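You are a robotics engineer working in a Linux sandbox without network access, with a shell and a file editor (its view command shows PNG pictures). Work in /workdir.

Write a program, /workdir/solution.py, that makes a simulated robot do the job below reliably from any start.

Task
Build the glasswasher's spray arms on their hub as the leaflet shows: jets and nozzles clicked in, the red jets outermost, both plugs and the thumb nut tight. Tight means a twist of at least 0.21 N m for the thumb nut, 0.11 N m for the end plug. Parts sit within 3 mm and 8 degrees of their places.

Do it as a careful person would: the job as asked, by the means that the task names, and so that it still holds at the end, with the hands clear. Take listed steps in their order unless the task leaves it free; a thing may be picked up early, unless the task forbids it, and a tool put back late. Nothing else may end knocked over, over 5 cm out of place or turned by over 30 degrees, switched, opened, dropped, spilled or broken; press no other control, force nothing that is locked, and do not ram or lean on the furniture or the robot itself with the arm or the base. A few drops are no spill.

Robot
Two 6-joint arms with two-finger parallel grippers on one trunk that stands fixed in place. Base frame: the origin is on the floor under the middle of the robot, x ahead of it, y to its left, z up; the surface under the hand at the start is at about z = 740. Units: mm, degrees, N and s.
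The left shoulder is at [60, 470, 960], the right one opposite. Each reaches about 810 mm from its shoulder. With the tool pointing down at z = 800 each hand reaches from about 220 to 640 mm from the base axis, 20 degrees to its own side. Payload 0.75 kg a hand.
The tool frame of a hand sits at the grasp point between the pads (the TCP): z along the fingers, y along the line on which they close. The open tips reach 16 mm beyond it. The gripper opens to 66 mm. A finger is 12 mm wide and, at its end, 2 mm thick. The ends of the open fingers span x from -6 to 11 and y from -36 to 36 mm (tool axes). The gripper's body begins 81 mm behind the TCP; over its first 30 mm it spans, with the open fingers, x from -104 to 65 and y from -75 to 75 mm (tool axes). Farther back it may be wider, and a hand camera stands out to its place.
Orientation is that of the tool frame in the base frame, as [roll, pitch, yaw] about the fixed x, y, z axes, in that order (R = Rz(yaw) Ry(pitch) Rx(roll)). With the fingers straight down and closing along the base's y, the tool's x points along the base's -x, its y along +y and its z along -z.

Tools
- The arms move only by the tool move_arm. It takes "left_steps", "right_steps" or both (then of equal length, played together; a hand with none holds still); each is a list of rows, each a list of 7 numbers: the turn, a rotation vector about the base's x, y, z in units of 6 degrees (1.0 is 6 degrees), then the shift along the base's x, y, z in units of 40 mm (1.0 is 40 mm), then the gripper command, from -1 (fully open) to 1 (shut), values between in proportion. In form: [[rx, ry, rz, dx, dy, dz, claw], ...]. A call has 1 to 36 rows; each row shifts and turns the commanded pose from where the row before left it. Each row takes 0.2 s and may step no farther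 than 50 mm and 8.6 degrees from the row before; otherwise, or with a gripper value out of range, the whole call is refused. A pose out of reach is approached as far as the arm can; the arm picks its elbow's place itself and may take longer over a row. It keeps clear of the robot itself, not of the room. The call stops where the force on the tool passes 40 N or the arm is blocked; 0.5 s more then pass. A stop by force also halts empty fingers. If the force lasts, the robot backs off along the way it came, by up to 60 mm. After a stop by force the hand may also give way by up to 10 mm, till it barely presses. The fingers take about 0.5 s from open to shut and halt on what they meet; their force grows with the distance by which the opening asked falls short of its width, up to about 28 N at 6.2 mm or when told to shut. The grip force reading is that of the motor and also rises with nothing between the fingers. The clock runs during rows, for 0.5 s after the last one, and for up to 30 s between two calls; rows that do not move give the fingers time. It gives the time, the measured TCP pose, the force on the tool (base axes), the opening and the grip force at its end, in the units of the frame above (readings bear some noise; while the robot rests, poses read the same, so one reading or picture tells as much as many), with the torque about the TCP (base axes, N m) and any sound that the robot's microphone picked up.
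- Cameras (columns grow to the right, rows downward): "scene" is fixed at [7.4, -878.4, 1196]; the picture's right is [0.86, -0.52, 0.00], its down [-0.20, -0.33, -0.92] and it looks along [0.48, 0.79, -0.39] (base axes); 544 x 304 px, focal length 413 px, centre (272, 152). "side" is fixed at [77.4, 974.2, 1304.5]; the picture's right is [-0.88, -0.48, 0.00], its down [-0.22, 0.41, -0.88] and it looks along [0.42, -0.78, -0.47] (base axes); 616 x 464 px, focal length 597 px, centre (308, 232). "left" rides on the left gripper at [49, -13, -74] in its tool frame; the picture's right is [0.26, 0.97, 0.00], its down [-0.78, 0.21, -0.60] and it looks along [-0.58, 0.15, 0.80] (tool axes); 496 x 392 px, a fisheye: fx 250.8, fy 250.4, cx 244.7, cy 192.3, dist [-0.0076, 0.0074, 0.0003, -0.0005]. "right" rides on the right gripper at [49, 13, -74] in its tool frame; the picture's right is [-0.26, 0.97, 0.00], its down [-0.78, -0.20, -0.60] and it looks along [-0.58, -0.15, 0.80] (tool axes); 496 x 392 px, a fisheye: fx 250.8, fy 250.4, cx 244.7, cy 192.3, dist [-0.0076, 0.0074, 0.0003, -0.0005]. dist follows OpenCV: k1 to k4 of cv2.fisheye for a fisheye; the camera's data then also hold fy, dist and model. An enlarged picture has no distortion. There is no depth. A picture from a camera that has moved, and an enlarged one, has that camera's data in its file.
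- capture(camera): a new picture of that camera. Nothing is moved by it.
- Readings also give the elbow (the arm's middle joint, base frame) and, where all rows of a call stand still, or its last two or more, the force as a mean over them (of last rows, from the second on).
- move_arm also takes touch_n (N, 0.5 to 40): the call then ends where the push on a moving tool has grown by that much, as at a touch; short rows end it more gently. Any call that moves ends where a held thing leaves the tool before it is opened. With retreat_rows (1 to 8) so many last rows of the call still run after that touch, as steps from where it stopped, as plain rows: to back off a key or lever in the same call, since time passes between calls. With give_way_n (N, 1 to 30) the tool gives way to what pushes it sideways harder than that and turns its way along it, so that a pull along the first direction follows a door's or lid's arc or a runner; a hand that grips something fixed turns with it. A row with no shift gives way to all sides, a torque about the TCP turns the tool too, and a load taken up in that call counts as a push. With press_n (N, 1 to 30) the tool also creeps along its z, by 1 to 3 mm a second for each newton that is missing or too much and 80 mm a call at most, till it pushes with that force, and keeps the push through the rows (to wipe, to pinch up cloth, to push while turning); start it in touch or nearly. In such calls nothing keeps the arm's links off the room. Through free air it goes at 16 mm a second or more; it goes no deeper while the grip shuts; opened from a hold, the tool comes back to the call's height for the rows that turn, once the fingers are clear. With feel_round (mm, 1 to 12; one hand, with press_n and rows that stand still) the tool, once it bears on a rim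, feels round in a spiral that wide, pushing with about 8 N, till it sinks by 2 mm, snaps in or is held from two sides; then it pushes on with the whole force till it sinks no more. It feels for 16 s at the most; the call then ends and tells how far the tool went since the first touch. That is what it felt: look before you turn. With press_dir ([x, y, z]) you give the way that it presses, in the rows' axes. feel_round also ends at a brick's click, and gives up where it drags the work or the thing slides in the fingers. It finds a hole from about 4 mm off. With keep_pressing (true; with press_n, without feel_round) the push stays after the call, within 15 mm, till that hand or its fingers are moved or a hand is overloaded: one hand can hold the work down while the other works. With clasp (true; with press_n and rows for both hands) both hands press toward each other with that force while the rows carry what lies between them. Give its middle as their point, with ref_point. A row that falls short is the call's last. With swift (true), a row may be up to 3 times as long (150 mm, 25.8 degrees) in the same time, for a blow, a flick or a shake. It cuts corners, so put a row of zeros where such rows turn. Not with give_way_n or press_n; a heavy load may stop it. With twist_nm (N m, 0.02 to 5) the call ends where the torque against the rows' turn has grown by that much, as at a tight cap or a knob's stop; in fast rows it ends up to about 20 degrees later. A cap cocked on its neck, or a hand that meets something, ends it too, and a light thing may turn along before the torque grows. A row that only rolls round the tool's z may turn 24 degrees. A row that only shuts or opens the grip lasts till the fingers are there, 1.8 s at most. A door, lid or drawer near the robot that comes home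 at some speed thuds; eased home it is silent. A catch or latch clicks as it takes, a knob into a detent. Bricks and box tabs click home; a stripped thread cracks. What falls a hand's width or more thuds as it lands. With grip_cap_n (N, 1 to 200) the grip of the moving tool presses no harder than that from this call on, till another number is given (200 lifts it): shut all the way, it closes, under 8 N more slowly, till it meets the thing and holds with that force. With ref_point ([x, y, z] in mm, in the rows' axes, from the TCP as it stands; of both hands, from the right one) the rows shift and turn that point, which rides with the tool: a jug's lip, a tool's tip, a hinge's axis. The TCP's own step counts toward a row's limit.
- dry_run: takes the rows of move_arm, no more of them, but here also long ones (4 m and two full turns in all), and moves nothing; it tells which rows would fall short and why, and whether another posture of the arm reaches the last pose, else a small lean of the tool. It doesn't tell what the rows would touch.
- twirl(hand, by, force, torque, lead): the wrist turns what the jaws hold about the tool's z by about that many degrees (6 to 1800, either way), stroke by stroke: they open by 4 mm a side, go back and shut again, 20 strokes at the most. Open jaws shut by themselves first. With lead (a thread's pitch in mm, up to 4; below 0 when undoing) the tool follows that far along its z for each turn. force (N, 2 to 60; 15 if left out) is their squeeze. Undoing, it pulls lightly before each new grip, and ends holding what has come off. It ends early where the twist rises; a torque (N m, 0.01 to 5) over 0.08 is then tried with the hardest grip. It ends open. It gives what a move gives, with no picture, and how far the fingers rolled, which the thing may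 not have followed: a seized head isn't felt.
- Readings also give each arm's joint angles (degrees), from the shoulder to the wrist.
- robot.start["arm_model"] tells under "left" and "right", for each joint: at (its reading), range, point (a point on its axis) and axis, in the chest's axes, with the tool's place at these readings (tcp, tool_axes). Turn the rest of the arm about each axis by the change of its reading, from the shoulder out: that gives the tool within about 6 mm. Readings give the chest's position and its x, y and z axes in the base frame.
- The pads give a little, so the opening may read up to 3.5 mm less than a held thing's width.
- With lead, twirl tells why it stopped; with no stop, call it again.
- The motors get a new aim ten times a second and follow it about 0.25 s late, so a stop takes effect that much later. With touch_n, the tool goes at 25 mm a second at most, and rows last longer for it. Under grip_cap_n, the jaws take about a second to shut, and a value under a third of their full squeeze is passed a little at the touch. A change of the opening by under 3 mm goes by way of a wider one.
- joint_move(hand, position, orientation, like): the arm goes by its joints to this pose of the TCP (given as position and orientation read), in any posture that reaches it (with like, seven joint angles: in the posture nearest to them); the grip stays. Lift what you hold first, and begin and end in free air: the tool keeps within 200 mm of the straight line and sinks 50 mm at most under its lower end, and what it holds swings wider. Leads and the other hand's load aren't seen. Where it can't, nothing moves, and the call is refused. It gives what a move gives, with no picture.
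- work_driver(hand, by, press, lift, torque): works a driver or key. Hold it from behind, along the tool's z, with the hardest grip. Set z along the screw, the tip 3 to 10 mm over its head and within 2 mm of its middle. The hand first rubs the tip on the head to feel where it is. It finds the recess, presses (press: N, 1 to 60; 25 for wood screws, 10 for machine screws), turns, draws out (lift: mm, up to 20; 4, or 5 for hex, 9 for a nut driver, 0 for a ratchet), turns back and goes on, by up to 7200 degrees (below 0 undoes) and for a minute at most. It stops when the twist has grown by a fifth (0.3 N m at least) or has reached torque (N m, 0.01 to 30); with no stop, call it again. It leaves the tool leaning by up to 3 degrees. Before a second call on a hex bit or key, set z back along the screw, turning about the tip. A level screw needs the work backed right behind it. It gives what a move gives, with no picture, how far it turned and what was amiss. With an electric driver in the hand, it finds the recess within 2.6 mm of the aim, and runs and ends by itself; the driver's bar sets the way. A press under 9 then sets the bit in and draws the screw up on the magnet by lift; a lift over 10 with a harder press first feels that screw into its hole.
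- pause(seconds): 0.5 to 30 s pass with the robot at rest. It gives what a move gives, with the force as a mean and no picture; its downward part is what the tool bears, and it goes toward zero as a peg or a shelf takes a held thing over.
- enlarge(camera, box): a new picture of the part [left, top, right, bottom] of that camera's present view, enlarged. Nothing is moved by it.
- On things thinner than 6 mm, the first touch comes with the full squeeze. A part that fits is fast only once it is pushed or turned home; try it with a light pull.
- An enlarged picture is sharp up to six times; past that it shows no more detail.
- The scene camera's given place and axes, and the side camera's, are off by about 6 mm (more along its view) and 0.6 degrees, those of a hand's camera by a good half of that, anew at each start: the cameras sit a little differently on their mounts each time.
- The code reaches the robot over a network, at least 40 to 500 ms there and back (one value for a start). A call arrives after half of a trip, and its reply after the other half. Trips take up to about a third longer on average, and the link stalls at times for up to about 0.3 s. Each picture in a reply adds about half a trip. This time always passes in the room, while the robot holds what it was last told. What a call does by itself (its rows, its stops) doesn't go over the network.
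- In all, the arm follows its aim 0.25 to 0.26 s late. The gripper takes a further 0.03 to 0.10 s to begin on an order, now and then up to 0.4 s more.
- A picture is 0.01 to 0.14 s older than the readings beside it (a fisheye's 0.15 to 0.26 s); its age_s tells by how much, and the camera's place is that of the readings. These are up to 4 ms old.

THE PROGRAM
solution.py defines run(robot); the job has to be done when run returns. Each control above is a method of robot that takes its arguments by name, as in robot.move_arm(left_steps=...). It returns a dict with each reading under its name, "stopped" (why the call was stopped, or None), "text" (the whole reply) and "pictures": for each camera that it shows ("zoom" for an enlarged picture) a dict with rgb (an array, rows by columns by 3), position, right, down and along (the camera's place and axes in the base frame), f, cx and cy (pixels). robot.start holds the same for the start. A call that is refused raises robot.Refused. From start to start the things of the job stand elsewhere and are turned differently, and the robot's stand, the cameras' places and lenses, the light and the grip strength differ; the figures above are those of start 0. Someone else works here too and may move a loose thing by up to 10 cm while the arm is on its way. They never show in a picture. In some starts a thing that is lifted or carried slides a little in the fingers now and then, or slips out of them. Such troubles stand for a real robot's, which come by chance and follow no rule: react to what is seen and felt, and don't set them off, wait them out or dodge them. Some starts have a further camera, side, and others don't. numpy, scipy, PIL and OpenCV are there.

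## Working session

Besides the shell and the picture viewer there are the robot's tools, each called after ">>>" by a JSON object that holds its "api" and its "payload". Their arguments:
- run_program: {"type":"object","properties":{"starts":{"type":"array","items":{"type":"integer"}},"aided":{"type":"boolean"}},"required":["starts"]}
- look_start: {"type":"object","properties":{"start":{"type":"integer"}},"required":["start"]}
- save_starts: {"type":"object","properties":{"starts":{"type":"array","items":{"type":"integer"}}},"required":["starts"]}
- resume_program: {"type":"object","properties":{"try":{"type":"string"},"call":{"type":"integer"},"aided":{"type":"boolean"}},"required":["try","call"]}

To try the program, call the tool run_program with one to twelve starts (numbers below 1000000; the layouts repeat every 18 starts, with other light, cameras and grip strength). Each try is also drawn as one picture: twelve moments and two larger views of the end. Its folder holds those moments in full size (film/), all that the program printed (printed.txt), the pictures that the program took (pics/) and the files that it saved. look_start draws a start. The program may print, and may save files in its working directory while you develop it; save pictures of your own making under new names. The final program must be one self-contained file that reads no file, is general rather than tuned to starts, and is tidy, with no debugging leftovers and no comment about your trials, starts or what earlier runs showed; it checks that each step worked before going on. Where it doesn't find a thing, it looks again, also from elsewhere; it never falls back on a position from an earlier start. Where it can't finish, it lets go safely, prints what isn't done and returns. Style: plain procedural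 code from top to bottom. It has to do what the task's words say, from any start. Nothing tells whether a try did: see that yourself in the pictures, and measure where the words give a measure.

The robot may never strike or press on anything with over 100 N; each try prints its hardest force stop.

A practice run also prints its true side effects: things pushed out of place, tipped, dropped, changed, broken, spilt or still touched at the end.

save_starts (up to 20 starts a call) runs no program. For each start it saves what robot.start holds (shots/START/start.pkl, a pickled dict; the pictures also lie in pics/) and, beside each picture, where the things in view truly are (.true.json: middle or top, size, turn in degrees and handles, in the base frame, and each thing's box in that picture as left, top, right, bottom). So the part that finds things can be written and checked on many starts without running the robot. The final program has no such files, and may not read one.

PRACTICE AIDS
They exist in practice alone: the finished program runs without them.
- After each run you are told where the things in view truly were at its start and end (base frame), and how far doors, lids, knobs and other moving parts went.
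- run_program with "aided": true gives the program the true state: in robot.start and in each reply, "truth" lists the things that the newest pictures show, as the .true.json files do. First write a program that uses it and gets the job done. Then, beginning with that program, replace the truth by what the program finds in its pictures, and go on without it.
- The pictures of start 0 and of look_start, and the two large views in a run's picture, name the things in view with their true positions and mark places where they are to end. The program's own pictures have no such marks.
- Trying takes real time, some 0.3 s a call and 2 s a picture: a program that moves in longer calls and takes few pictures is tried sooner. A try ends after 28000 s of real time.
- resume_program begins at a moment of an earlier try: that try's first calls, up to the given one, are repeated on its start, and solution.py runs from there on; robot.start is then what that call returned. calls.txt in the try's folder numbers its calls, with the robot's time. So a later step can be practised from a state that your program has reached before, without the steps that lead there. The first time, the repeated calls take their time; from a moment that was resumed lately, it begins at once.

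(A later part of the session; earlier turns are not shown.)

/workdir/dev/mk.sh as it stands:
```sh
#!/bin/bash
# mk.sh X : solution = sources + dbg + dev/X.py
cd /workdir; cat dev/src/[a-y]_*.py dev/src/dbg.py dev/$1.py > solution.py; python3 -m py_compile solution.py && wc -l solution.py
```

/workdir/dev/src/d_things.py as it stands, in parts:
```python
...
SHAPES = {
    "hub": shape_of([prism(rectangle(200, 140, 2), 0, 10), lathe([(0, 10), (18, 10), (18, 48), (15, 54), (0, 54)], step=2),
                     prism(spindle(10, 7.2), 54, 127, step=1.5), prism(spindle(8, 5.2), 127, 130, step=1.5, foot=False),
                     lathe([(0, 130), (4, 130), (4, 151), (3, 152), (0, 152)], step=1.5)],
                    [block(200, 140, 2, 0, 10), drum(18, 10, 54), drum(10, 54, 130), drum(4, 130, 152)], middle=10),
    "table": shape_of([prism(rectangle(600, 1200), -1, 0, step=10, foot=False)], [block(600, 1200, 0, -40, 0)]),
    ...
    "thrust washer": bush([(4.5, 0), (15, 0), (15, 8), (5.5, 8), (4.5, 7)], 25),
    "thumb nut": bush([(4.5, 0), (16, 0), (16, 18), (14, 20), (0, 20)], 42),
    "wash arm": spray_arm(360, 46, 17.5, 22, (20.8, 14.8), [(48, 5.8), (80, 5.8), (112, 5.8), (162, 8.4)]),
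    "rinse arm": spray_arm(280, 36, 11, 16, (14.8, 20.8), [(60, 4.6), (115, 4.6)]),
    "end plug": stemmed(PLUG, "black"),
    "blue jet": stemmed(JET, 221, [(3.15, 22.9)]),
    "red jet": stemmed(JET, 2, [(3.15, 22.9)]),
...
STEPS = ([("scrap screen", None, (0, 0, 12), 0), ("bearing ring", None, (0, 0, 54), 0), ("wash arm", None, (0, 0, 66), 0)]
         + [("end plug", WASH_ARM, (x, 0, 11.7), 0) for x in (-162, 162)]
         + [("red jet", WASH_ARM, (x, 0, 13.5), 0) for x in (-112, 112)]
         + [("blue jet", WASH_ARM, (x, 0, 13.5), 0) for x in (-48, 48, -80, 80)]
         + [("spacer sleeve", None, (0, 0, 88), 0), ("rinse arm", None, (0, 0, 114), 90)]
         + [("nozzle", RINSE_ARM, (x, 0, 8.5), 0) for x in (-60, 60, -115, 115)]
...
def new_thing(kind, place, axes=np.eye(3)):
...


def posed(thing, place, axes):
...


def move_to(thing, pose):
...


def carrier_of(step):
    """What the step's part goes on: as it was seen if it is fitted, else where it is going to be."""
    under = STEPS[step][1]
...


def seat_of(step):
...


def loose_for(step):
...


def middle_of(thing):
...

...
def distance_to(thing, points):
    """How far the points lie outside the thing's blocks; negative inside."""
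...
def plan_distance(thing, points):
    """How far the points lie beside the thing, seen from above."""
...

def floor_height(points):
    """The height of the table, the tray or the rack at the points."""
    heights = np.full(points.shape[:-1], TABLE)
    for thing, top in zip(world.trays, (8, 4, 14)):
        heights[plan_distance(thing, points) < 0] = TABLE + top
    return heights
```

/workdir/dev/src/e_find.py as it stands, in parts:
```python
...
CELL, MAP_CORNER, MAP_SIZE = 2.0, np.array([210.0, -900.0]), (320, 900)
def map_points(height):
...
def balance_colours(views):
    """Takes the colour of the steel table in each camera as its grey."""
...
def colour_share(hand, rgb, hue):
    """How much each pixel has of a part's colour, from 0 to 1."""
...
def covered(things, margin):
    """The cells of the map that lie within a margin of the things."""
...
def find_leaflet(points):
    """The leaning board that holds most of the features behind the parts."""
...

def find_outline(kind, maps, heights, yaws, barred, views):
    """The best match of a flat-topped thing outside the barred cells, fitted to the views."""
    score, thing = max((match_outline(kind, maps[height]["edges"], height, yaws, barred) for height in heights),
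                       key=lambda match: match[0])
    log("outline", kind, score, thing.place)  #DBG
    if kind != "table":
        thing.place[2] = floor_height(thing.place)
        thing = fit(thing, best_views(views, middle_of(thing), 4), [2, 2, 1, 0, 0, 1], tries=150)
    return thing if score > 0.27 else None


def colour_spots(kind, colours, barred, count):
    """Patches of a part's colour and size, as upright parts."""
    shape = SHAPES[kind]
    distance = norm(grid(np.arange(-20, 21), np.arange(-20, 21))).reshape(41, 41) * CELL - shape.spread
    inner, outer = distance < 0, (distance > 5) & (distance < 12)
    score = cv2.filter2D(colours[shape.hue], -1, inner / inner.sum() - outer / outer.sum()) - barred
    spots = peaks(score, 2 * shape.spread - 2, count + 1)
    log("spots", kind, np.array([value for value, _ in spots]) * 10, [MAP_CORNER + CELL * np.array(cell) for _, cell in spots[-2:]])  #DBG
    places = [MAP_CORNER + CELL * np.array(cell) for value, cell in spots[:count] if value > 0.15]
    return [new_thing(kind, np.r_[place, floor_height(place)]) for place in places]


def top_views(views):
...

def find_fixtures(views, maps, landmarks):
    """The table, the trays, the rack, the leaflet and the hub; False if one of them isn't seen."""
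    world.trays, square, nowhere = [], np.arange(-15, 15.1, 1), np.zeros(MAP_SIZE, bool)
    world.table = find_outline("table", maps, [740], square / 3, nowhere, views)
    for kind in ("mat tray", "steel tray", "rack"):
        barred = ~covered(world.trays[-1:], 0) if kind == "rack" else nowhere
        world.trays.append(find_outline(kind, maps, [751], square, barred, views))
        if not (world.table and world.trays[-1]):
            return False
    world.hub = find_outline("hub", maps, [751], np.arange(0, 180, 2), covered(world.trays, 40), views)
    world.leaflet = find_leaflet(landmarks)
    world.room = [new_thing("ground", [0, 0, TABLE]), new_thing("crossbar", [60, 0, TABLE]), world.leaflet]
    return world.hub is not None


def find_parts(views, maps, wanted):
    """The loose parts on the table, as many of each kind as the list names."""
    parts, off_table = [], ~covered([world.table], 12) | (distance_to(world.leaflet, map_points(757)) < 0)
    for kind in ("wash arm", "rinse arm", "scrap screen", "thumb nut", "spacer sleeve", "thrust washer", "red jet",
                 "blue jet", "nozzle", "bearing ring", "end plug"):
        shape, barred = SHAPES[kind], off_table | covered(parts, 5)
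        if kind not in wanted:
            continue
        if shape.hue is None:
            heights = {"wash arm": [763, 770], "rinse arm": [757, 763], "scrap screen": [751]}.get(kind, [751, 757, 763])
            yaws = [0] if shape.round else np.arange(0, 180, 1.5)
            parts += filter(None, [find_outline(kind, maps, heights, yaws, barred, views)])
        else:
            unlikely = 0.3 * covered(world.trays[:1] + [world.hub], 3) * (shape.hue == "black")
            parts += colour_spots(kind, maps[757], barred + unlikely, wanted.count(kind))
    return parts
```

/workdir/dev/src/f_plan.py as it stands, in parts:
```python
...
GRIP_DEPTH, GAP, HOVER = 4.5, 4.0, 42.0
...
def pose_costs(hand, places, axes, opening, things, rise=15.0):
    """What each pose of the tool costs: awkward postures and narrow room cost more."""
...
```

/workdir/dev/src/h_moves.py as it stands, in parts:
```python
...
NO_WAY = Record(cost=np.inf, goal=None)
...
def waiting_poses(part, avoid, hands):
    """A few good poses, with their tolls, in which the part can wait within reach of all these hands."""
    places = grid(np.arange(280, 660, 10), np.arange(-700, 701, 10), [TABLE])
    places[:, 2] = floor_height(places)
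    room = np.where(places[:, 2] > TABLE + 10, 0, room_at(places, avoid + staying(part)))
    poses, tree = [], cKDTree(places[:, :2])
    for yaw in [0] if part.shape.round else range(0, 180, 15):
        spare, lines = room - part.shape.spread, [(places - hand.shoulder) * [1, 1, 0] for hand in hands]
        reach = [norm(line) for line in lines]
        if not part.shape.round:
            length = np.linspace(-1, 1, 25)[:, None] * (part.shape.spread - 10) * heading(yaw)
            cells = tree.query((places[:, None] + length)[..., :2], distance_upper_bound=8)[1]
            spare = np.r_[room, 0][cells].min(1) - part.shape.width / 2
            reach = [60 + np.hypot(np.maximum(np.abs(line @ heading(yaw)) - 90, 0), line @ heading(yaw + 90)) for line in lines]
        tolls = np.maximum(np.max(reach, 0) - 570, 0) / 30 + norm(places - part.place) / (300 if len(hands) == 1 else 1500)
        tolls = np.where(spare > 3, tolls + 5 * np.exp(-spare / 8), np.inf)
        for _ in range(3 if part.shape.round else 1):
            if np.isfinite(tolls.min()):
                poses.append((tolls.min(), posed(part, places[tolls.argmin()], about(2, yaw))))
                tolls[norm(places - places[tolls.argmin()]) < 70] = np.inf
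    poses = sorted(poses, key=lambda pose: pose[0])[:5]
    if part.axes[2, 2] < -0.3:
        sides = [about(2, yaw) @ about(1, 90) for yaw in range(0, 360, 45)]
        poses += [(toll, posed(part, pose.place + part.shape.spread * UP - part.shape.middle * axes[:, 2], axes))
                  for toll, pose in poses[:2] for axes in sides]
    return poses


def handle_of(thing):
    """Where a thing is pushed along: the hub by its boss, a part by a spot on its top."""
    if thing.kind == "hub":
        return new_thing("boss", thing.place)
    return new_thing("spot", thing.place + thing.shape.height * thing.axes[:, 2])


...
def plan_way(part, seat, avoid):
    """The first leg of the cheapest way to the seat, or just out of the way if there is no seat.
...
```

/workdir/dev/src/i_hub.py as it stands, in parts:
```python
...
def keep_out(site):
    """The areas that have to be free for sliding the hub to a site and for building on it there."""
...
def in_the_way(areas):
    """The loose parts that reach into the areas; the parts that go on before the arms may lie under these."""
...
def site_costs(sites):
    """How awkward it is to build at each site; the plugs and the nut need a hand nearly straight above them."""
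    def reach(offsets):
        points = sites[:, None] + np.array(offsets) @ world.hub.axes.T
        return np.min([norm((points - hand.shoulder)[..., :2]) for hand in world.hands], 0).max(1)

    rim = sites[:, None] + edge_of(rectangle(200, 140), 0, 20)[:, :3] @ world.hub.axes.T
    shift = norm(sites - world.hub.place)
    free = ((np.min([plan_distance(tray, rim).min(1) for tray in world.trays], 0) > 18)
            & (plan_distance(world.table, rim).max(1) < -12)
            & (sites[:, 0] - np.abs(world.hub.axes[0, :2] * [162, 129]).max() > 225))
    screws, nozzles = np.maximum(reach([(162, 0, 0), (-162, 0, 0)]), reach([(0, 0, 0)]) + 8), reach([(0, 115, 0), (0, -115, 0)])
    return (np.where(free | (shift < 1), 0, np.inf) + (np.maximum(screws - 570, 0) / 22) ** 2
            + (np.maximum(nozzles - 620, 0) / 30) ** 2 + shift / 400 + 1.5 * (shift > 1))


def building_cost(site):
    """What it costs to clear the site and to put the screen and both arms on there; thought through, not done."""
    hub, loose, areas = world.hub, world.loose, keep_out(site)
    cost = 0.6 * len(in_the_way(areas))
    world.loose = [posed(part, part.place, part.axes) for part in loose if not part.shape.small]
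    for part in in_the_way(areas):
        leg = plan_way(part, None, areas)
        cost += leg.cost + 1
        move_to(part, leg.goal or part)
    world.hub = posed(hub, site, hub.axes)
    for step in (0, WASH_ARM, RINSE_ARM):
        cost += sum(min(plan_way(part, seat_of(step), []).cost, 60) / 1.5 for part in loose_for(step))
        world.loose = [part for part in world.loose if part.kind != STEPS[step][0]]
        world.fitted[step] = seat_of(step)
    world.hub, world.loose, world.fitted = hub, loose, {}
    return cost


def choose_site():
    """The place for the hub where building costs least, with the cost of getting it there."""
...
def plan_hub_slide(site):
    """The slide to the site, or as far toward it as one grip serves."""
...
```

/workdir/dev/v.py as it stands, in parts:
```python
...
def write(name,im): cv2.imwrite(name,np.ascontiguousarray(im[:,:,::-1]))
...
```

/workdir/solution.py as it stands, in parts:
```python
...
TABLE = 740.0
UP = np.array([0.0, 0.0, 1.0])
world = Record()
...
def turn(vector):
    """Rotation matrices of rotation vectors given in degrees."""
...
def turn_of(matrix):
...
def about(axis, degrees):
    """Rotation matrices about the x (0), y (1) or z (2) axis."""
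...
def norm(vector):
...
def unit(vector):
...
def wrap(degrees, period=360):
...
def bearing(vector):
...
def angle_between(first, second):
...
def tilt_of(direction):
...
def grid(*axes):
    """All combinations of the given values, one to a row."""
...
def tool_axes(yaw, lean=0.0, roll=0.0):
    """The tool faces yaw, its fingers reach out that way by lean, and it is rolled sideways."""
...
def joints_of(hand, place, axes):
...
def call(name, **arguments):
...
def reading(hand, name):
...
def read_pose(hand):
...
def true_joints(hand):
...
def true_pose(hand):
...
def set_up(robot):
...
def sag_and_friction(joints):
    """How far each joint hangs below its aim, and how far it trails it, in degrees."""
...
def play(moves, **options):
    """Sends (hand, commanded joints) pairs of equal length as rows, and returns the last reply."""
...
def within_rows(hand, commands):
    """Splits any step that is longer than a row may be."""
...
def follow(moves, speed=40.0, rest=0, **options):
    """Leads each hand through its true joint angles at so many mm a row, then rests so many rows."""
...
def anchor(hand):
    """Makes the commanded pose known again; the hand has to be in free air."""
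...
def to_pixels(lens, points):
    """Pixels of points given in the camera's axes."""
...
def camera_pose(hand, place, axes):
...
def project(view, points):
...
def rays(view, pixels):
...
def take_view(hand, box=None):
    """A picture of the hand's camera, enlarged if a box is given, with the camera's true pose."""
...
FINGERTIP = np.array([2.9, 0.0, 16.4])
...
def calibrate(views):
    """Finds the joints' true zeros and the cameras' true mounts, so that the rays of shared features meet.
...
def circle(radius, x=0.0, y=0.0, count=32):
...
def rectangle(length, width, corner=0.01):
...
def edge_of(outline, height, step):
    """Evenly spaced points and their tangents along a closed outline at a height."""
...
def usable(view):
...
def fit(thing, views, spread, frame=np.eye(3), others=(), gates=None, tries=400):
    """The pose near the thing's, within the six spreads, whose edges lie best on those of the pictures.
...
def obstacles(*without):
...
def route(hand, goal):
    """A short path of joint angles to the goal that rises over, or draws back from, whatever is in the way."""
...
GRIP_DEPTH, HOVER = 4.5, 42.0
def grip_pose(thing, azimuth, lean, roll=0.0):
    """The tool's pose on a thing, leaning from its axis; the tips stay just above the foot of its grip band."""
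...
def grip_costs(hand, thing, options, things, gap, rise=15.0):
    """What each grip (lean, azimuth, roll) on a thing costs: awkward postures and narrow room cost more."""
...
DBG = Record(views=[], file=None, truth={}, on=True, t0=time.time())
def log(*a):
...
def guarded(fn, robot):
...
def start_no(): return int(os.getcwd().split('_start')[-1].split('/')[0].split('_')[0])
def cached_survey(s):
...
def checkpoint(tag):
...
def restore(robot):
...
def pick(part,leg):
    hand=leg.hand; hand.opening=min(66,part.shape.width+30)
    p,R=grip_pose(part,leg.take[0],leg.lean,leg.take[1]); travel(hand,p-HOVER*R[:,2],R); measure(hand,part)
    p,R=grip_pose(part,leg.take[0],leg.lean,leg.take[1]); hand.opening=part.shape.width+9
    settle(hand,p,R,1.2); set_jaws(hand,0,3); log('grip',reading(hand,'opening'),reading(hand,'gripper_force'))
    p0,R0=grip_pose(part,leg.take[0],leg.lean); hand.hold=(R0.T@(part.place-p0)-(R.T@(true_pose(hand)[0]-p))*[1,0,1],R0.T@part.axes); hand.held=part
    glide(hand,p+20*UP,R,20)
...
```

```bash
cd /workdir && python3 - <<'E'
p='dev/src/i_hub.py'; s=open(p).read()
s=s.replace("cost += sum(min(plan_way(part, seat_of(step), []).cost, 60) / 1.5 for part in loose_for(step))","cost += sum(min(plan_way(part, seat_of(step), keep_out(site)).cost, 60) / 1.5 for part in loose_for(step))")
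a=s.index("    rim = sites[:, None]"); b=s.index("    screws, nozzles")
s=s[:a]+'''    way = np.linspace(world.hub.place, sites, 6)
    rim = way[:, :, None] + edge_of(rectangle(200, 140), 0, 20)[:, :3] @ world.hub.axes.T
    gaps, shift = np.min([plan_distance(tray, rim).min(2) for tray in world.trays], 0), norm(sites - world.hub.place)
    free = ((gaps[-1] > 18) & (gaps > np.minimum(gaps[0] - 1, 18)).all(0) & (plan_distance(world.table, rim[-1]).max(1) < -12)
            & (sites[:, 0] - np.abs(world.hub.axes[0, :2] * [162, 129]).max() > 225))
'''+s[b:]
open(p,'w').write(s)

p='dev/src/e_find.py'; s=open(p).read()
a=s.index("def find_fixtures"); b=s.index("def find_parts")
s=s[:a]+'''def find_fixtures(views, maps):
    """Notes the table, the trays and the rack, and returns the hub; None if one of them isn't seen."""
    trays, square, nowhere = [], np.arange(-15, 15.1, 1), np.zeros(MAP_SIZE, bool)
    table = find_outline("table", maps, [740], square / 3, nowhere, views, trays)
    for kind in ("mat tray", "steel tray", "rack"):
        trays.append(find_outline(kind, maps, [751], square, ~covered(trays[-1:], 0) if kind == "rack" else nowhere, views, trays))
        if not (table and trays[-1]):
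            return None
    world.table, world.trays = table, trays
    return find_outline("hub", maps, [751], np.arange(0, 180, 2), covered(trays, 30), views, trays)


'''+s[b:]
s=s.replace("def find_outline(kind, maps, heights, yaws, barred, views):","def find_outline(kind, maps, heights, yaws, barred, views, trays):").replace("thing.place[2] = floor_height(thing.place)","thing.place[2] = floor_height(thing.place, trays)")
s=s.replace("[find_outline(kind, maps, heights, yaws, barred, views)])","[find_outline(kind, maps, heights, yaws, barred, views, world.trays)])")
s=s.replace("floor_height(place)]","floor_height(place, world.trays)]")
s=s.replace("(distance_to(world.leaflet, map_points(757)) < 0)\n","(distance_to(world.leaflet, map_points(757)) < 0)\n    off_table |= covered([handle_of(world.hub)], 8)\n")
open(p,'w').write(s)
p='dev/src/d_things.py'; s=open(p).read()
s=s.replace("def floor_height(points):","def floor_height(points, trays):").replace("zip(world.trays, (8, 4, 14))","zip(trays, (8, 4, 14))")
s=s.replace("    return heights\n\n","    return heights\n\n\n").replace("return heights\n\n\n\n","return heights\n\n\n")
open(p,'w').write(s)
p='dev/src/h_moves.py'; s=open(p).read()
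s=s.replace("floor_height(places)","floor_height(places, world.trays)")
open(p,'w').write(s)
E
cat > dev/src/g_act.py <<'E'
# ---------------------------------------------------------------- moving the hands

def park_joints(hand):
    return joints_of(hand, np.array([340, hand.side * 560, 980]), tool_axes(hand.side * 10, -10))


def lead(hand, joints):
    """Takes the hand through free air; False if the move was stopped."""
    hand.bias = np.zeros(6)
    return follow([(hand, route(hand, joints))], rest=1)


def park(hand):
    if np.abs(true_joints(hand) - park_joints(hand)).max() > 8:
        lead(hand, park_joints(hand))


def travel(hand, place, axes):
    """Takes the hand to a pose with the other hand out of its way."""
    park(next(other for other in world.hands if other is not hand))
    return lead(hand, joints_of(hand, place, axes))


def glide(hand, place, axes, speed=12.0, **options):
    """A short straight move; False if it was stopped."""
    here, held = true_pose(hand)
    share = np.linspace(0, 1, int(norm(place - here) / 15) + 2)[1:, None]
    waypoints = joints_of(hand, here + share * (place - here), turn(share * turn_of(axes @ held.T)) @ held)
    done = follow([(hand, waypoints)], speed, **options)
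    log("      glide", (true_pose(hand)[0] - place), "F", np.array(reading(hand, "force")), options.get("force", ""))  #DBG
    return done


def settle(hand, place, axes, tolerance, tries=4):
    """Glides to a pose in free air and corrects what sag and friction leave over; False if it doesn't get there."""
    for _ in range(tries):
        if not glide(hand, place, axes):
            return False
        miss = norm((true_pose(hand)[0] - place) * [1, 1, 0.5])
        hand.bias = np.clip(hand.bias + 0.7 * (true_joints(hand) - joints_of(hand, place, axes)), -1, 1)
        if miss < tolerance:
            break
    return miss < tolerance + 2.5


def relax(hand):
    """Takes the strain out of the joints, so that the hand stays where it is when it lets go."""
    read = joints_of(hand, *read_pose(hand))
    play([(hand, within_rows(hand, np.linspace(hand.command, read - sag_and_friction(read)[0] - hand.bias / 2, 3)[1:]))])


def back_off(hand, distance=HOVER):
    place, axes = true_pose(hand)
    return glide(hand, place - distance * axes[:, 2], axes, 20, rest=1)


def set_jaws(hand, opening):
    hand.opening = float(np.clip(opening, 0, 66))
    play([(hand, np.tile(hand.command, (3, 1)))])


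def grips(hand, thing):
    """Whether the opening of the shut fingers is that of the thing."""
    return -4.5 < reading(hand, "opening") - thing.shape.width < 1


def held_pose(hand):
    place, axes = true_pose(hand)
    return posed(hand.held, place + axes @ hand.hold[0], axes @ hand.hold[1])


def note_hold(hand, thing, place, axes):
    """Notes how the thing sits in the tool when that has this pose."""
    hand.hold = (axes.T @ (thing.place - place), axes.T @ thing.axes)


def tool_for(hand, place, axes):
    """The tool's pose that brings the held thing to this pose."""
    tool = axes @ hand.hold[1].T
    return place - tool @ hand.hold[0], tool


E
cat > dev/src/j_see.py <<'E'
# ---------------------------------------------------------------- looking over the table

SURVEY = [(330, 520, 990, 5, -20), (440, 570, 970, 25, -20), (530, 480, 970, -10, -20), (560, 330, 970, -50, -5),
          (330, 330, 1000, -20, -15), (320, 150, 1000, -35, 0), (470, 170, 980, -55, 12), (540, 230, 960, -30, 42),
          (560, 230, 960, -135, -8), (400, 260, 980, 50, 8), (480, 400, 970, 130, -10)]


def sweep(shift):
    """Pictures from both hands over the whole table; the right hand mirrors the left, some poses ahead of it."""
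    views = []
    for index in range(len(SURVEY)):
        moves = []
        for hand, ahead in zip(world.hands, (0, 5)):
            x, y, z, yaw, lean = SURVEY[(index + ahead) % len(SURVEY)] + np.array(shift)
            hand.opening, hand.bias = 66.0, np.zeros(6)
            moves.append((hand, [joints_of(hand, np.array([x, hand.side * y, z]), tool_axes(hand.side * yaw, lean))]))
        follow(moves, rest=2)
        views += [take_view(hand) for hand in world.hands]
    return views


def follow_carriers():
    """Sets the fitted parts where their carriers now have them; the arms keep their play."""
    for step, part in sorted(world.fitted.items()):
        seat = seat_of(step)
        if part.shape.round or norm(part.place - seat.place) > 5 or angle_between(part.axes[:, 0], seat.axes[:, 0]) > 7:
            move_to(part, seat)


def survey():
    """Finds the fixtures and all loose parts; while one is missing, it looks again from other places."""
    wanted, views = [kind for step, (kind, *_) in enumerate(STEPS) if step not in world.fitted], []
    log("SURVEY")  #DBG
    for shift in ((0, 0, 0, 0, 0), (-25, 35, 15, -15, 0), (-10, -30, 10, 15, 5)):
        for hand in world.hands if world.hub else ():
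            park(hand)
        views += sweep(shift)
        if world.hub is None:
            world.leaflet = find_leaflet(calibrate(views))
            world.room = [new_thing("ground", [0, 0, TABLE]), new_thing("crossbar", [60, 0, TABLE]), world.leaflet]
            balance_colours(views)
        maps = top_views(views)
        hub = find_fixtures(views, maps)
        if hub and world.hub:
            move_to(world.hub, posed(hub, hub.place, hub.axes @ about(2, 180 * (hub.axes[:, 0] @ world.hub.axes[:, 0] < 0))))
            follow_carriers()
        world.hub = world.hub or hub
        if world.hub:
            world.loose = find_parts(views, maps, wanted)
            if len(world.loose) == len(wanted):
                return
    if world.hub is None:
        raise RuntimeError("the hub or a tray was not found")


# ---------------------------------------------------------------- looking closely

def look(hand, point, size):
    """An enlarged picture of about so many mm round a point."""
    place, axes = camera_pose(hand, *true_pose(hand))
    half = np.clip(hand.lens.focal[0] * size / norm(point - place) / 2, 42, 150)
    middle = np.clip(to_pixels(hand.lens, (point - place) @ axes), half, hand.lens.size - half)
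    return take_view(hand, np.r_[middle - half, middle + half].round())


def on_plane(view, pixels, height):
    lines = rays(view, pixels)
    return view.place + lines * (height - view.place[2]) / np.minimum(lines[..., 2:], -0.05)


def silhouette(part, view):
    """The area that a small part covers in the picture, at a quarter of its size."""
    mask = np.zeros(view.lens.size[::-1] // 4, np.uint8)
    rings = [project(view, part.place + np.c_[circle(radius, count=16), np.full(16, height)] @ part.axes.T)
             for radius, height in part.shape.profile if radius]
    for pair in zip(rings[:-1], rings[1:]):
        cv2.fillConvexPoly(mask, cv2.convexHull(np.clip(4 * np.vstack(pair) - 6, -1e5, 1e5).astype(np.int32)), 1, shift=4)
    return mask


def colour_patch(part, view):
    """The patch of the part's colour next to where it is expected, and the pixels whose colour can be trusted."""
    size = tuple(view.lens.size // 4)
    pixels = grid(np.arange(size[1]), np.arange(size[0]))[:, ::-1].reshape(size[::-1] + (2,)) * 4 + 1.5
    middle, trusted = project(view, middle_of(part)), cv2.resize(usable(view), size, interpolation=cv2.INTER_AREA) == 255
    if part.shape.hue is None:
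        return Record(share=0 * trusted, trusted=0 * trusted, middle=middle, area=1)
    for other in obstacles(part):
        if other.shape.hue == part.shape.hue and norm(other.place - part.place) < 90:
            trusted &= cv2.dilate(silhouette(other, view), np.ones((5, 5))) == 0
        if part.shape.hue == "black" and other.kind in ("mat tray", "rack", "hub"):
            trusted &= plan_distance(other, on_plane(view, pixels, TABLE + 9)) > 8
    share = colour_share(view.hand, cv2.resize(view.rgb, size, interpolation=cv2.INTER_AREA), part.shape.hue) * trusted
    scale, area = view.lens.focal[0] / norm(part.place - view.place), silhouette(part, view).sum() + 1
    for _ in range(5):
        near = share * (norm(pixels - middle) < scale * (np.hypot(part.shape.spread, part.shape.middle) + 4))
        middle = ((near[..., None] * pixels).sum((0, 1)) + 0.1 * area * middle) / (near.sum() + 0.1 * area)
    return Record(share=near, trusted=trusted, middle=middle, area=area)


def overlap(part, view, patch):
    """How well the part's silhouette and the patch agree; 0.8 where the colours tell nothing."""
    mask = silhouette(part, view) * patch.trusted
    return (((mask * patch.share).sum() + 0.08 * patch.area) / (np.maximum(mask, patch.share).sum() + 0.1 * patch.area))


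def resting_pose(part, view, patch, axes):
    """The part with these axes, resting on the floor where the patch is."""
    radii, heights = np.transpose(part.shape.profile)
    lowest = ((heights - part.shape.middle) * axes[2, 2] - radii * norm(axes[:2, 2])).min()
    level, pixel = floor_height(middle_of(part), world.trays) - lowest, patch.middle
    for _ in range(2):
        pose = posed(part, on_plane(view, pixel, level) - part.shape.middle * axes[:, 2], axes)
        cells = np.argwhere(silhouette(pose, view) * patch.trusted)
        pixel = pixel + (patch.middle - cells.mean(0)[::-1] * 4 - 1.5 if len(cells) > 0.3 * patch.area else 0)
    return pose


def identify(part, view):
    """The pose of a small part in a picture: as expected, or else leaning, lying or upside down."""
    patch, others = colour_patch(part, view), [thing for thing in world.fitted.values() if thing is not part]

    def tried(pose, tilt, tries):
        result = fit(pose, [view], [2.5, 2.5, 2, tilt, tilt, 0], pose.axes, others, tries=tries)
        result.overlap = overlap(result, view, patch)
        result.score = result.support + result.overlap + 0.05 * (result.axes[2, 2] > 0.99)
        return result

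    best = tried(part, 4, 400)
    if best.support < 0.55 or best.overlap < 0.78:
        poses = [resting_pose(part, view, patch, about(2, yaw) @ about(1, tilt)) for tilt in range(0, 181, 18)
                 for yaw in np.linspace(0, 360, int(20 * np.sin(np.radians(tilt)) + 1.5), endpoint=False)]
        likely = sorted(poses, key=lambda pose: -overlap(pose, view, patch))[:6]
        plain = [poses[0], poses[-1]] + [pose for pose in poses if abs(pose.axes[2, 2]) < 0.1][::2]
        rough = sorted([tried(pose, 10, 120) for pose in likely + plain], key=lambda pose: -pose.score)
        best = max([best] + [tried(pose, 5, 300) for pose in rough[:3]], key=lambda pose: pose.score)
    if best.axes[2, 2] < 0 and part.kind in ("bearing ring", "spacer sleeve", "thrust washer"):
        best.place, best.axes = best.place + part.shape.height * best.axes[:, 2], best.axes @ about(0, 180)
    return best if best.overlap > 0.55 else Record(**{**vars(best), "support": 0.0})


def inspect(hand, thing, doubt=1.0):
    """Measures a loose thing from where the hand is; False if it isn't there."""
    if thing.shape.small:
        result = identify(thing, look(hand, middle_of(thing), 35 + 4 * thing.shape.spread))
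    else:
        views, others = [look(hand, middle_of(thing), 300)], list(world.fitted.values())
        tilt = 0.3 if thing is world.hub else 1.0
        spread = np.array([3, 3, 2, tilt, tilt, 0 if thing.shape.round else 1.5 * doubt])
        result = fit(thing, views, spread, others=others)
        if result.support < 0.45 or doubt > 1:
            wider = fit(thing, views, spread * [3, 3, 2, 3, 3, 2], others=others, tries=1500)
            result = max(result, fit(wider, views, np.minimum(spread, 2), others=others), key=lambda pose: pose.support)
    log("  inspect", thing.kind, "v", len(DBG.views) - 1, result.place, "d", result.place - thing.place, "tilt", tilt_of(result.axes[:, 2]), "sup", result.support, getattr(result, "overlap", ""))  #DBG
    if result.support > 0.33:
        move_to(thing, result)
    return result.support > 0.33


def see_held(hand):
    """Measures how the part sits in the fingers."""
    part, (place, axes) = held_pose(hand), true_pose(hand)
    views = [look(hand, middle_of(part), min(4.5 * part.shape.spread, 250))]
    result = fit(part, views, [2, 0.7, 2, 1, 5, 1], axes)
    if result.support < 0.45:
        result = max(result, fit(part, views, [5, 0.8, 5, 2, 18, 2], axes, tries=1200), key=lambda pose: pose.support)
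    log("  held", "v", len(DBG.views) - 1, axes.T @ (result.place - part.place), axes.T @ turn_of(result.axes @ part.axes.T), "sup", result.support)  #DBG
    if result.support > 0.3:
        note_hold(hand, result, place, axes)


def see_carrier(hand, step, others):
    """Measures the hub or arm that the step's part goes on; False if it isn't where it was."""
    carrier = carrier_of(step)
    others = others + [thing for thing in [world.hub] + list(world.fitted.values()) if thing is not carrier]
    if carrier is world.hub:
        views = [look(hand, carrier.place + 135 * UP, 80), look(hand, carrier.place + 10 * UP, 400)]
        spread = [2, 2, 1.5, 0.3, 0.3, 0.7]
    else:
        views = [look(hand, seat_of(step).place + 10 * UP, 130), look(hand, middle_of(carrier), 400)]
        spread = [1.5, 1.5, 1.5, 1, 1, 2]
    result = fit(carrier, views, spread, carrier.axes, others)
    log("  carrier", "v", len(DBG.views) - 2, result.place, "d", result.place - carrier.place, turn_of(result.axes @ carrier.axes.T), "sup", result.support, result.count)  #DBG
    if result.support > 0.25:
        move_to(carrier, result)
        follow_carriers()
    return result.support > 0.25 or result.count < 20


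E
cat > dev/src/k_do.py <<'E'
# ---------------------------------------------------------------- taking and leaving parts

def approach(leg):
    """Hovers over the leg's thing and measures it; False if the plan has to be made anew."""
    hand, thing = leg.hand, leg.part

    def target():
        return handle_of(thing) if leg.slides else thing

    def cost():
        return grip_costs(hand, target(), leg.grip[None], obstacles(thing))[0]

    planned, expected = posed(thing, thing.place, thing.axes), cost()
    place, axes = grip_pose(target(), leg.grip)
    hand.opening = min(66, thing.shape.spread * 2 + 30)
    if not travel(hand, place - (HOVER + 25 * (thing is world.hub)) * axes[:, 2], axes):
        back_off(hand)
        survey()
        return False
    if not inspect(hand, thing) and not (back_off(hand, 30) and inspect(hand, thing)):
        survey()
        return False
    return (cost() < expected + 1.5 and angle_between(planned.axes[:, 2], thing.axes[:, 2]) < 10
            and norm(planned.place - thing.place) < 12)


def reach_in(hand, thing, grip, gap=GAP):
    """Brings the open fingers round a thing, first to just before it; False if they don't get there."""
    place, axes = grip_pose(thing, grip)
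    hand.opening = min(66, thing.shape.width + 2 * gap) if thing.shape.width else 0
    before = np.clip(thing.shape.band[1] - (place + axes @ FINGERTIP - thing.place) @ thing.axes[:, 2], 8, 16) + 6
    return settle(hand, place - before * axes[:, 2], axes, 1.8, 3) and settle(hand, place, axes, 1.4, 2)


def grasp(hand, thing, grip, gap=GAP):
    """Shuts the fingers on a thing; if they don't hold it alone and squarely, they let go and back off."""
    if reach_in(hand, thing, grip, gap):
        set_jaws(hand, 0)
        log("  grip", reading(hand, "opening"), reading(hand, "gripper_force"))  #DBG
        if grips(hand, thing):
            return True
        set_jaws(hand, thing.shape.width + 2 * gap)
    back_off(hand)
    return False


def take_hold(hand, part, grip):
    """Notes the part as held; the fingers have centred and squared it."""
    place, axes = grip_pose(part, grip)
    miss = axes.T @ (true_pose(hand)[0] - place) * [1, 0, 1]
    place, axes = grip_pose(part, grip * [1, 1, 1, 0])
    note_hold(hand, part, place + axes @ miss, axes)
    hand.held = part


def is_lost(hand):
    """Whether the part has left the fingers; if so, it is looked for."""
    if reading(hand, "opening") > hand.held.shape.width / 2:
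        return False
    log("LOST", hand.held.kind, true_pose(hand)[0])  #DBG
    hand.held = None
    call("pause", seconds=2)
    back_off(hand, 25)
    survey()
    return True


def let_go(hand):
    part = hand.held
    relax(hand)
    move_to(part, held_pose(hand))
    set_jaws(hand, part.shape.width + 2 * GAP)
    hand.held = None
    back_off(hand)


def best_release(hand, goal, rise):
    """The cost and the axes of the best way to turn the held part at its goal."""
    turns = goal.axes @ about(2, np.arange(0, 360, 6 if goal.shape.round else 180))
    costs = pose_costs(hand, *tool_for(hand, goal.place, turns), goal.shape.width + 6, obstacles(hand.held), rise)
    return costs.min(), turns[costs.argmin()]


def bring_over(hand, goal, height):
    """Carries the held part to so far above its goal and looks how it sits; returns its axes there, or None."""
    for _ in range(2):
        cost, axes = best_release(hand, goal, 15)
        if cost > 40:
            return None
        place, tool = tool_for(hand, goal.place + height * goal.axes[:, 2] * (goal.axes[2, 2] > 0.5)
                               + height * UP * (goal.axes[2, 2] <= 0.5), axes)
        if not travel(hand, place, tool) or not grips(hand, hand.held):
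            return None
        see_held(hand)
        if norm(turn_of(held_pose(hand).axes @ axes.T)) < 8:
            break
    return axes


def put_down(hand, goal):
    """Sets the held part on the table; False if it is still in the hand."""
    part, axes = hand.held, bring_over(hand, goal, 22)
    if axes is not None and settle(hand, *tool_for(hand, goal.place + 5 * UP, axes), 2, 2):
        glide(hand, *tool_for(hand, goal.place - 2 * UP, axes), 4)
        if not is_lost(hand):
            let_go(hand)
            if not inspect(hand, part):
                survey()
        return True
    return is_lost(hand)


def set_aside(hand):
    """Puts the held part down wherever its grip allows."""
    part = hand.held
    move_to(part, held_pose(hand))
    poses = waiting_poses(part, keep_out(world.hub.place), [hand])
    if part.shape.round:
        poses += lying_poses(poses[:2])
    costs = [toll + 5 * (pose.axes[2, 2] < 0.5) + best_release(hand, pose, 15)[0] for toll, pose in poses]
    if not any(put_down(hand, poses[index][1]) for index in np.argsort(costs)[:3]):
        raise RuntimeError(f"no place was found for the {part.kind}")


def slide(leg):
    """Draws the hub by its boss, or a flat part under the fingertips, over the table."""
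    hand, thing, shift = leg.hand, leg.part, (leg.goal.place - leg.part.place) * [1, 1, 0]
    if thing is world.hub:
        force, ready = 13 * unit(shift), grasp(hand, handle_of(thing), leg.grip, 7)
    else:
        force, ready = 1.5 * unit(shift) - 4 * UP, reach_in(hand, handle_of(thing), leg.grip) or not back_off(hand)
        ready = ready and glide(hand, true_pose(hand)[0] - 3 * UP, true_pose(hand)[1], 4, force=force * UP)
    if not ready:
        return
    start, axes = true_pose(hand)
    count = int(norm(shift) / 30) + 1
    for index in range(1, count + 5):
        target = start + shift * min(1, index / count)
        if not glide(hand, target, axes, 9, force=force):
            break
        miss = (true_pose(hand)[0] - target) * [1, 1, 0]
        if index >= count and miss @ unit(shift) > -5:
            break
        if thing is world.hub:
            force = force - 0.4 * miss
            force *= min(1, 26 / norm(force))
    relax(hand)
    thing.place = thing.place + (true_pose(hand)[0] - start) * [1, 1, 0]
    if thing is world.hub:
        set_jaws(hand, 54)
    back_off(hand, HOVER + 25)
    set_jaws(hand, 66)
    if not inspect(hand, thing, 6):
        survey()


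# ---------------------------------------------------------------- fitting parts

CLICKING = ("red jet", "blue jet", "nozzle")
TWIST = {"end plug": 0.11, "thumb nut": 0.21}


def heights_of(step):
    """How far above its seat a part is clear of its carrier, and how far above it the two first fit closely."""
    kind, _, (_, _, height), _ = STEPS[step]
    if SHAPES[kind].stem:
        return SHAPES[kind].stem, SHAPES[kind].stem
    return 152 - height, (54 if height < 54 else 130 if height < 130 else 152) - height


def seat_offset(step, part):
    seat = seat_of(step)
    return (part.place - seat.place) @ seat.axes


def push_home(hand, step, axes):
    """Lowers the held part onto its carrier and presses it home; False if it catches on the way."""
    seat, entry = seat_of(step), heights_of(step)[1]
    up, world.heard = seat.axes[:, 2], ""

    def lower(height, speed, push):
        moved = glide(hand, *tool_for(hand, seat.place + height * up, axes), speed, force=-push * up)
        log("    at", height, push, seat_offset(step, held_pose(hand)), world.heard.strip())  #DBG
        return seat_offset(step, held_pose(hand))[2] if moved else np.inf

    if not settle(hand, *tool_for(hand, seat.place + (entry + 4) * up, axes), 0.9, 5):
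        return False
    if seat.kind == "thumb nut":
        return lower(entry - 4, 4, 0) < entry + 1
    if lower(max(entry - 9, 0), 5, 0) > entry - 3 and lower(max(entry - 9, 0), 5, 3) > entry - 3:
        return False
    if seat.kind == "end plug":
        return lower(2, 4, 2) < 6.5
    if seat.kind in CLICKING:
        for push in (3, 7, 11, 16):
            if "snap" not in world.heard and lower(0, 4, push) > entry - 3:
                return False
        return "snap" in world.heard or seat_offset(step, held_pose(hand))[2] < 0.5
    return lower(0, 12, 0) < 1 or lower(-1, 4, 2) < 2.5 or lower(-1, 4, 7) < 2.5


def is_seated(hand, step, part):
    """Looks whether the part sits on its carrier as it should; screwed parts only have to stand on their threads."""
    result = fit(part, [look(hand, middle_of(part), min(35 + 4 * part.shape.spread, 300))],
                 [2, 2, 2, 3, 3, 0] if part.shape.small else [2, 2, 2, 1, 1, 2 * (not part.shape.round)],
                 others=[thing for thing in [world.hub] + list(world.fitted.values()) if thing is not part])
    offset, tilt = seat_offset(step, result), angle_between(result.axes[:, 2], seat_of(step).axes[:, 2])
    log("  seated?", step, "v", len(DBG.views) - 1, offset, "tilt", tilt, "sup", result.support)  #DBG
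    if result.support < 0.3:
        return False
    move_to(part, result)
    highest = heights_of(step)[1] if part.kind in TWIST else 4 if "snap" in world.heard else 2.5
    return norm(offset[:2]) < (7 if part.shape.stem else 3) and -5 < offset[2] < highest and tilt < 9


def fit_on(hand, step):
    """Puts the held part on its carrier; if it won't go on, it is set aside for a new try."""
    part, height = hand.held, heights_of(step)[0] + 14
    axes = bring_over(hand, seat_of(step), height)
    for attempt in range(4 if axes is not None else 0):
        if not see_carrier(hand, step, [held_pose(hand)]):
            set_aside(hand)
            return survey()
        seat = seat_of(step)
        axes = seat.axes @ about(2, np.round(bearing(seat.axes.T @ axes[:, 0]) / 6) * 6 if part.shape.round
                                 else 180 * (axes[:, 0] @ seat.axes[:, 0] < 0))
        if push_home(hand, step, axes) and grips(hand, part):
            let_go(hand)
            if is_seated(hand, step, part):
                world.loose = [other for other in world.loose if other is not part]
                world.fitted[step] = part
                part.axes = part.axes if part.axes[:, 0] @ seat.axes[:, 0] > 0 else part.axes @ about(2, 180)
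            elif not inspect(hand, part):
                survey()
            return
        log("RETRY", step)  #DBG
        if not grips(hand, part) or not glide(hand, *tool_for(hand, seat.place + height * seat.axes[:, 2], axes), rest=1):
            break
        see_held(hand)
    if not is_lost(hand):
        set_aside(hand)


def carry_out(leg, step=None):
    """Does one leg: a slide, a move to a waiting place, or, with a step, the fitting of its part."""
    hand, part = leg.hand, leg.part
    log("LEG", step, part.kind, part.place, hand.name, leg.grip, "slide" if leg.slides else "", "to", leg.goal.place, "cost", leg.cost)  #DBG
    if not approach(leg):
        return
    if leg.slides:
        return slide(leg)
    if not grasp(hand, part, leg.grip):
        return
    take_hold(hand, part, leg.grip)
    place, axes = true_pose(hand)
    on_spindle = norm((part.place - world.hub.place)[:2]) < 12
    rise = world.hub.place[2] + 166 - part.place[2] if on_spindle else 15
    glide(hand, place + rise * UP - (0 if on_spindle else 12) * axes[:, 2], axes, 15)
    if is_lost(hand):
        return
    if step is not None:
        fit_on(hand, step)
    elif not put_down(hand, leg.goal):
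        set_aside(hand)


# ---------------------------------------------------------------- screwing

def plan_strokes(part):
    """The hand, and the grips from first to last, of the best clockwise stroke about the part's axis."""
    best, azimuths = (np.inf, None, None), np.arange(360, -150, -10)
    for hand in world.hands:
        for lean in np.arange(0, 46, 5):
            options = grid([lean], [0], azimuths, [0])
            costs = grip_costs(hand, part, options, obstacles(part), 5) + (lean / 30) ** 2
            for count in (16, 13, 10, 7, 5):
                worst = np.lib.stride_tricks.sliding_window_view(costs, count).max(1) + 24 / (count - 1)
                best = min(best, (worst.min(), hand, options[worst.argmin():][:count]), key=lambda option: option[0])
    log("  strokes", best[0], best[1] and best[1].name, best[1] and best[2][[0, -1]].ravel())  #DBG
    return best[1:]


def wrist_twist(hand):
    """The clockwise twist that the fingers exert about the upright, from the wrist's last joint."""
    axis = true_pose(hand)[1][:, 2]
    return np.dot(reading(hand, "moment"), read_pose(hand)[1][:, 2]) / axis[2]


def swing(hand, part, grip, azimuth, speed, **options):
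    """Turns the tool about the part's axis from its present azimuth to another one."""
    now = azimuth + wrap(bearing(true_pose(hand)[1][:, 1]) - 90 - azimuth)
    arc = grid(grip[:1], grip[1:2], np.linspace(now, azimuth, int(abs(now - azimuth) / 10) + 2)[1:], [0])
    return follow([(hand, joints_of(hand, *grip_pose(part, arc)))], speed, **options)


def see_screw(hand, part):
    """Follows a screwed part's height and place; its axis is taken as upright."""
    others = [thing for thing in world.fitted.values() if thing is not part]
    result = fit(part, [look(hand, middle_of(part), 80)], [1.5, 1.5, 1.2, 1.5, 1.5, 0], others=others)
    log("    screw", "v", len(DBG.views) - 1, result.place, result.place - part.place, "tilt", tilt_of(result.axes[:, 2]), "sup", result.support)  #DBG
    if result.support > 0.3:
        part.place = (part.place + result.place) / 2
    return result.support > 0.3


def proves_tight(hand, part, grip, needed):
    """Turns on in small steps till the wrist's twist is well over what is needed."""
    for step in range(1, 10):
        if not swing(hand, part, grip, grip[2] - 5 * step, 30) or not grips(hand, part):
            return False
        log("    twist", wrist_twist(hand))  #DBG
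        if wrist_twist(hand) > 1.25 * needed + 0.12:
            return True
    return False


def tighten(step):
    """Screws a plug or the nut down stroke by stroke; True once it is tight and down on its seat."""
    fitted = world.fitted[step]
    part, needed = posed(fitted, fitted.place, np.eye(3)), TWIST[fitted.kind]
    hand, stroke = plan_strokes(world.fitted.pop(step) and part)
    world.fitted[step] = fitted
    if hand is None:
        return False
    first, opening, tight, resisted = stroke[0], part.shape.width + 10, False, False
    place, axes = grip_pose(part, first)
    hand.opening = opening + 14
    if not travel(hand, place - HOVER * axes[:, 2], axes):
        return False
    result = fit(part, [look(hand, middle_of(part), 90)], [2.5, 2.5, 2, 3, 3, 0])
    part.place = result.place
    if result.support > 0.3 and reach_in(hand, part, first, 5):
        for _ in range(int(4500 / (first[2] - stroke[-1, 2]))):
            set_jaws(hand, 0)
            if not grips(hand, part):
                break
            pressed = posed(part, part.place - 1.5 * UP, part.axes)
            if resisted:
                tight, resisted = proves_tight(hand, pressed, first, needed), False
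            else:
                resisted = not swing(hand, pressed, first, stroke[-1, 2], 45, twist_nm=needed + 0.08) or wrist_twist(hand) > needed
            log("  stroke", resisted, tight, wrist_twist(hand), bearing(true_pose(hand)[1][:, 1]) - 90 - first[2], reading(hand, "opening"))  #DBG
            if not grips(hand, part):
                break
            relax(hand)
            set_jaws(hand, opening)
            if tight or not swing(hand, part, first, first[2], 45) or not see_screw(hand, part):
                break
    set_jaws(hand, opening)
    back_off(hand)
    see_carrier(hand, step, [])
    move_to(fitted, part)
    return is_seated(hand, step, fitted) and tight and seat_offset(step, fitted)[2] < 3


# ---------------------------------------------------------------- the job

def prepare_site():
    """Clears a place where the hands reach all of the work, and draws the hub there."""
    for _ in range(3):
        site = choose_site()
        for _ in range(30):
            areas = keep_out(site)
            leg = min([NO_WAY] + [plan_way(part, None, areas) for part in in_the_way(areas)], key=lambda option: option.cost)
            if leg.goal is None:
                break
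            carry_out(leg)
        if norm(site - world.hub.place) < 8:
            return
        leg = plan_hub_slide(site)
        if leg.goal is not None:
            carry_out(leg)


def do_step(step):
    kind = STEPS[step][0]
    for _ in range(16):
        if step not in world.fitted:
            seat, areas = seat_of(step), keep_out(world.hub.place) if SHAPES[kind].round else []
            leg = min([NO_WAY] + [plan_way(part, seat, areas) for part in loose_for(step)], key=lambda option: option.cost)
            if leg.goal is None:
                survey()
            else:
                carry_out(leg, step if leg.goal is seat else None)
        elif kind not in TWIST or tighten(step):
            return
    raise RuntimeError(f"the {kind} could not be fitted")


E
python3 - <<'E'
p='/workdir/dev/src/h_moves.py'; s=open(p).read()
a=s.index("    if part.axes[2, 2] < -0.3:"); b=s.index("def handle_of")
s=s[:a]+'''    return poses + (lying_poses(poses[:2]) if part.axes[2, 2] < -0.3 else [])


def lying_poses(poses):
    """The part on its side, in all directions, at the places of these upright poses."""
    sides = about(2, np.arange(0, 360, 45)) @ about(1, 90)
    return [(toll, posed(pose, pose.place + pose.shape.spread * UP - pose.shape.middle * axes[:, 2], axes))
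            for toll, pose in poses for axes in sides]


'''+s[b:]
open(p,'w').write(s)
p='/workdir/dev/src/g_act.py'; s=open(p).read()
s=s.replace("def grips(hand, thing):","def is_gripped(hand, thing):"); open(p,'w').write(s)
p='/workdir/dev/src/k_do.py'; s=open(p).read()
import re
s=re.sub(r"\bgrips\(hand","is_gripped(hand",s); open(p,'w').write(s)
E
cat > dev/y1.py <<'E'
def main(robot):
    set_up(robot)
    if not restore(robot):
        for hand in world.hands: anchor(hand)
        if CACHED: cached_survey(start_no()%18)
        else: survey()
        checkpoint('survey'); world.next=-1
    if getattr(world,'next',-1)<0: prepare_site(); world.next=0; checkpoint('site')
    for step in range(world.next,len(STEPS)):
        do_step(step); world.next=step+1; checkpoint(step)
    for hand in world.hands: park(hand)
    print('ALL DONE'); log('ALL DONE')
CACHED=True
def run(robot): guarded(main,robot)
E
dev/mk.sh y1; python3 -m pyflakes solution.py 2>/dev/null | head
```

```text
2067 solution.py
```

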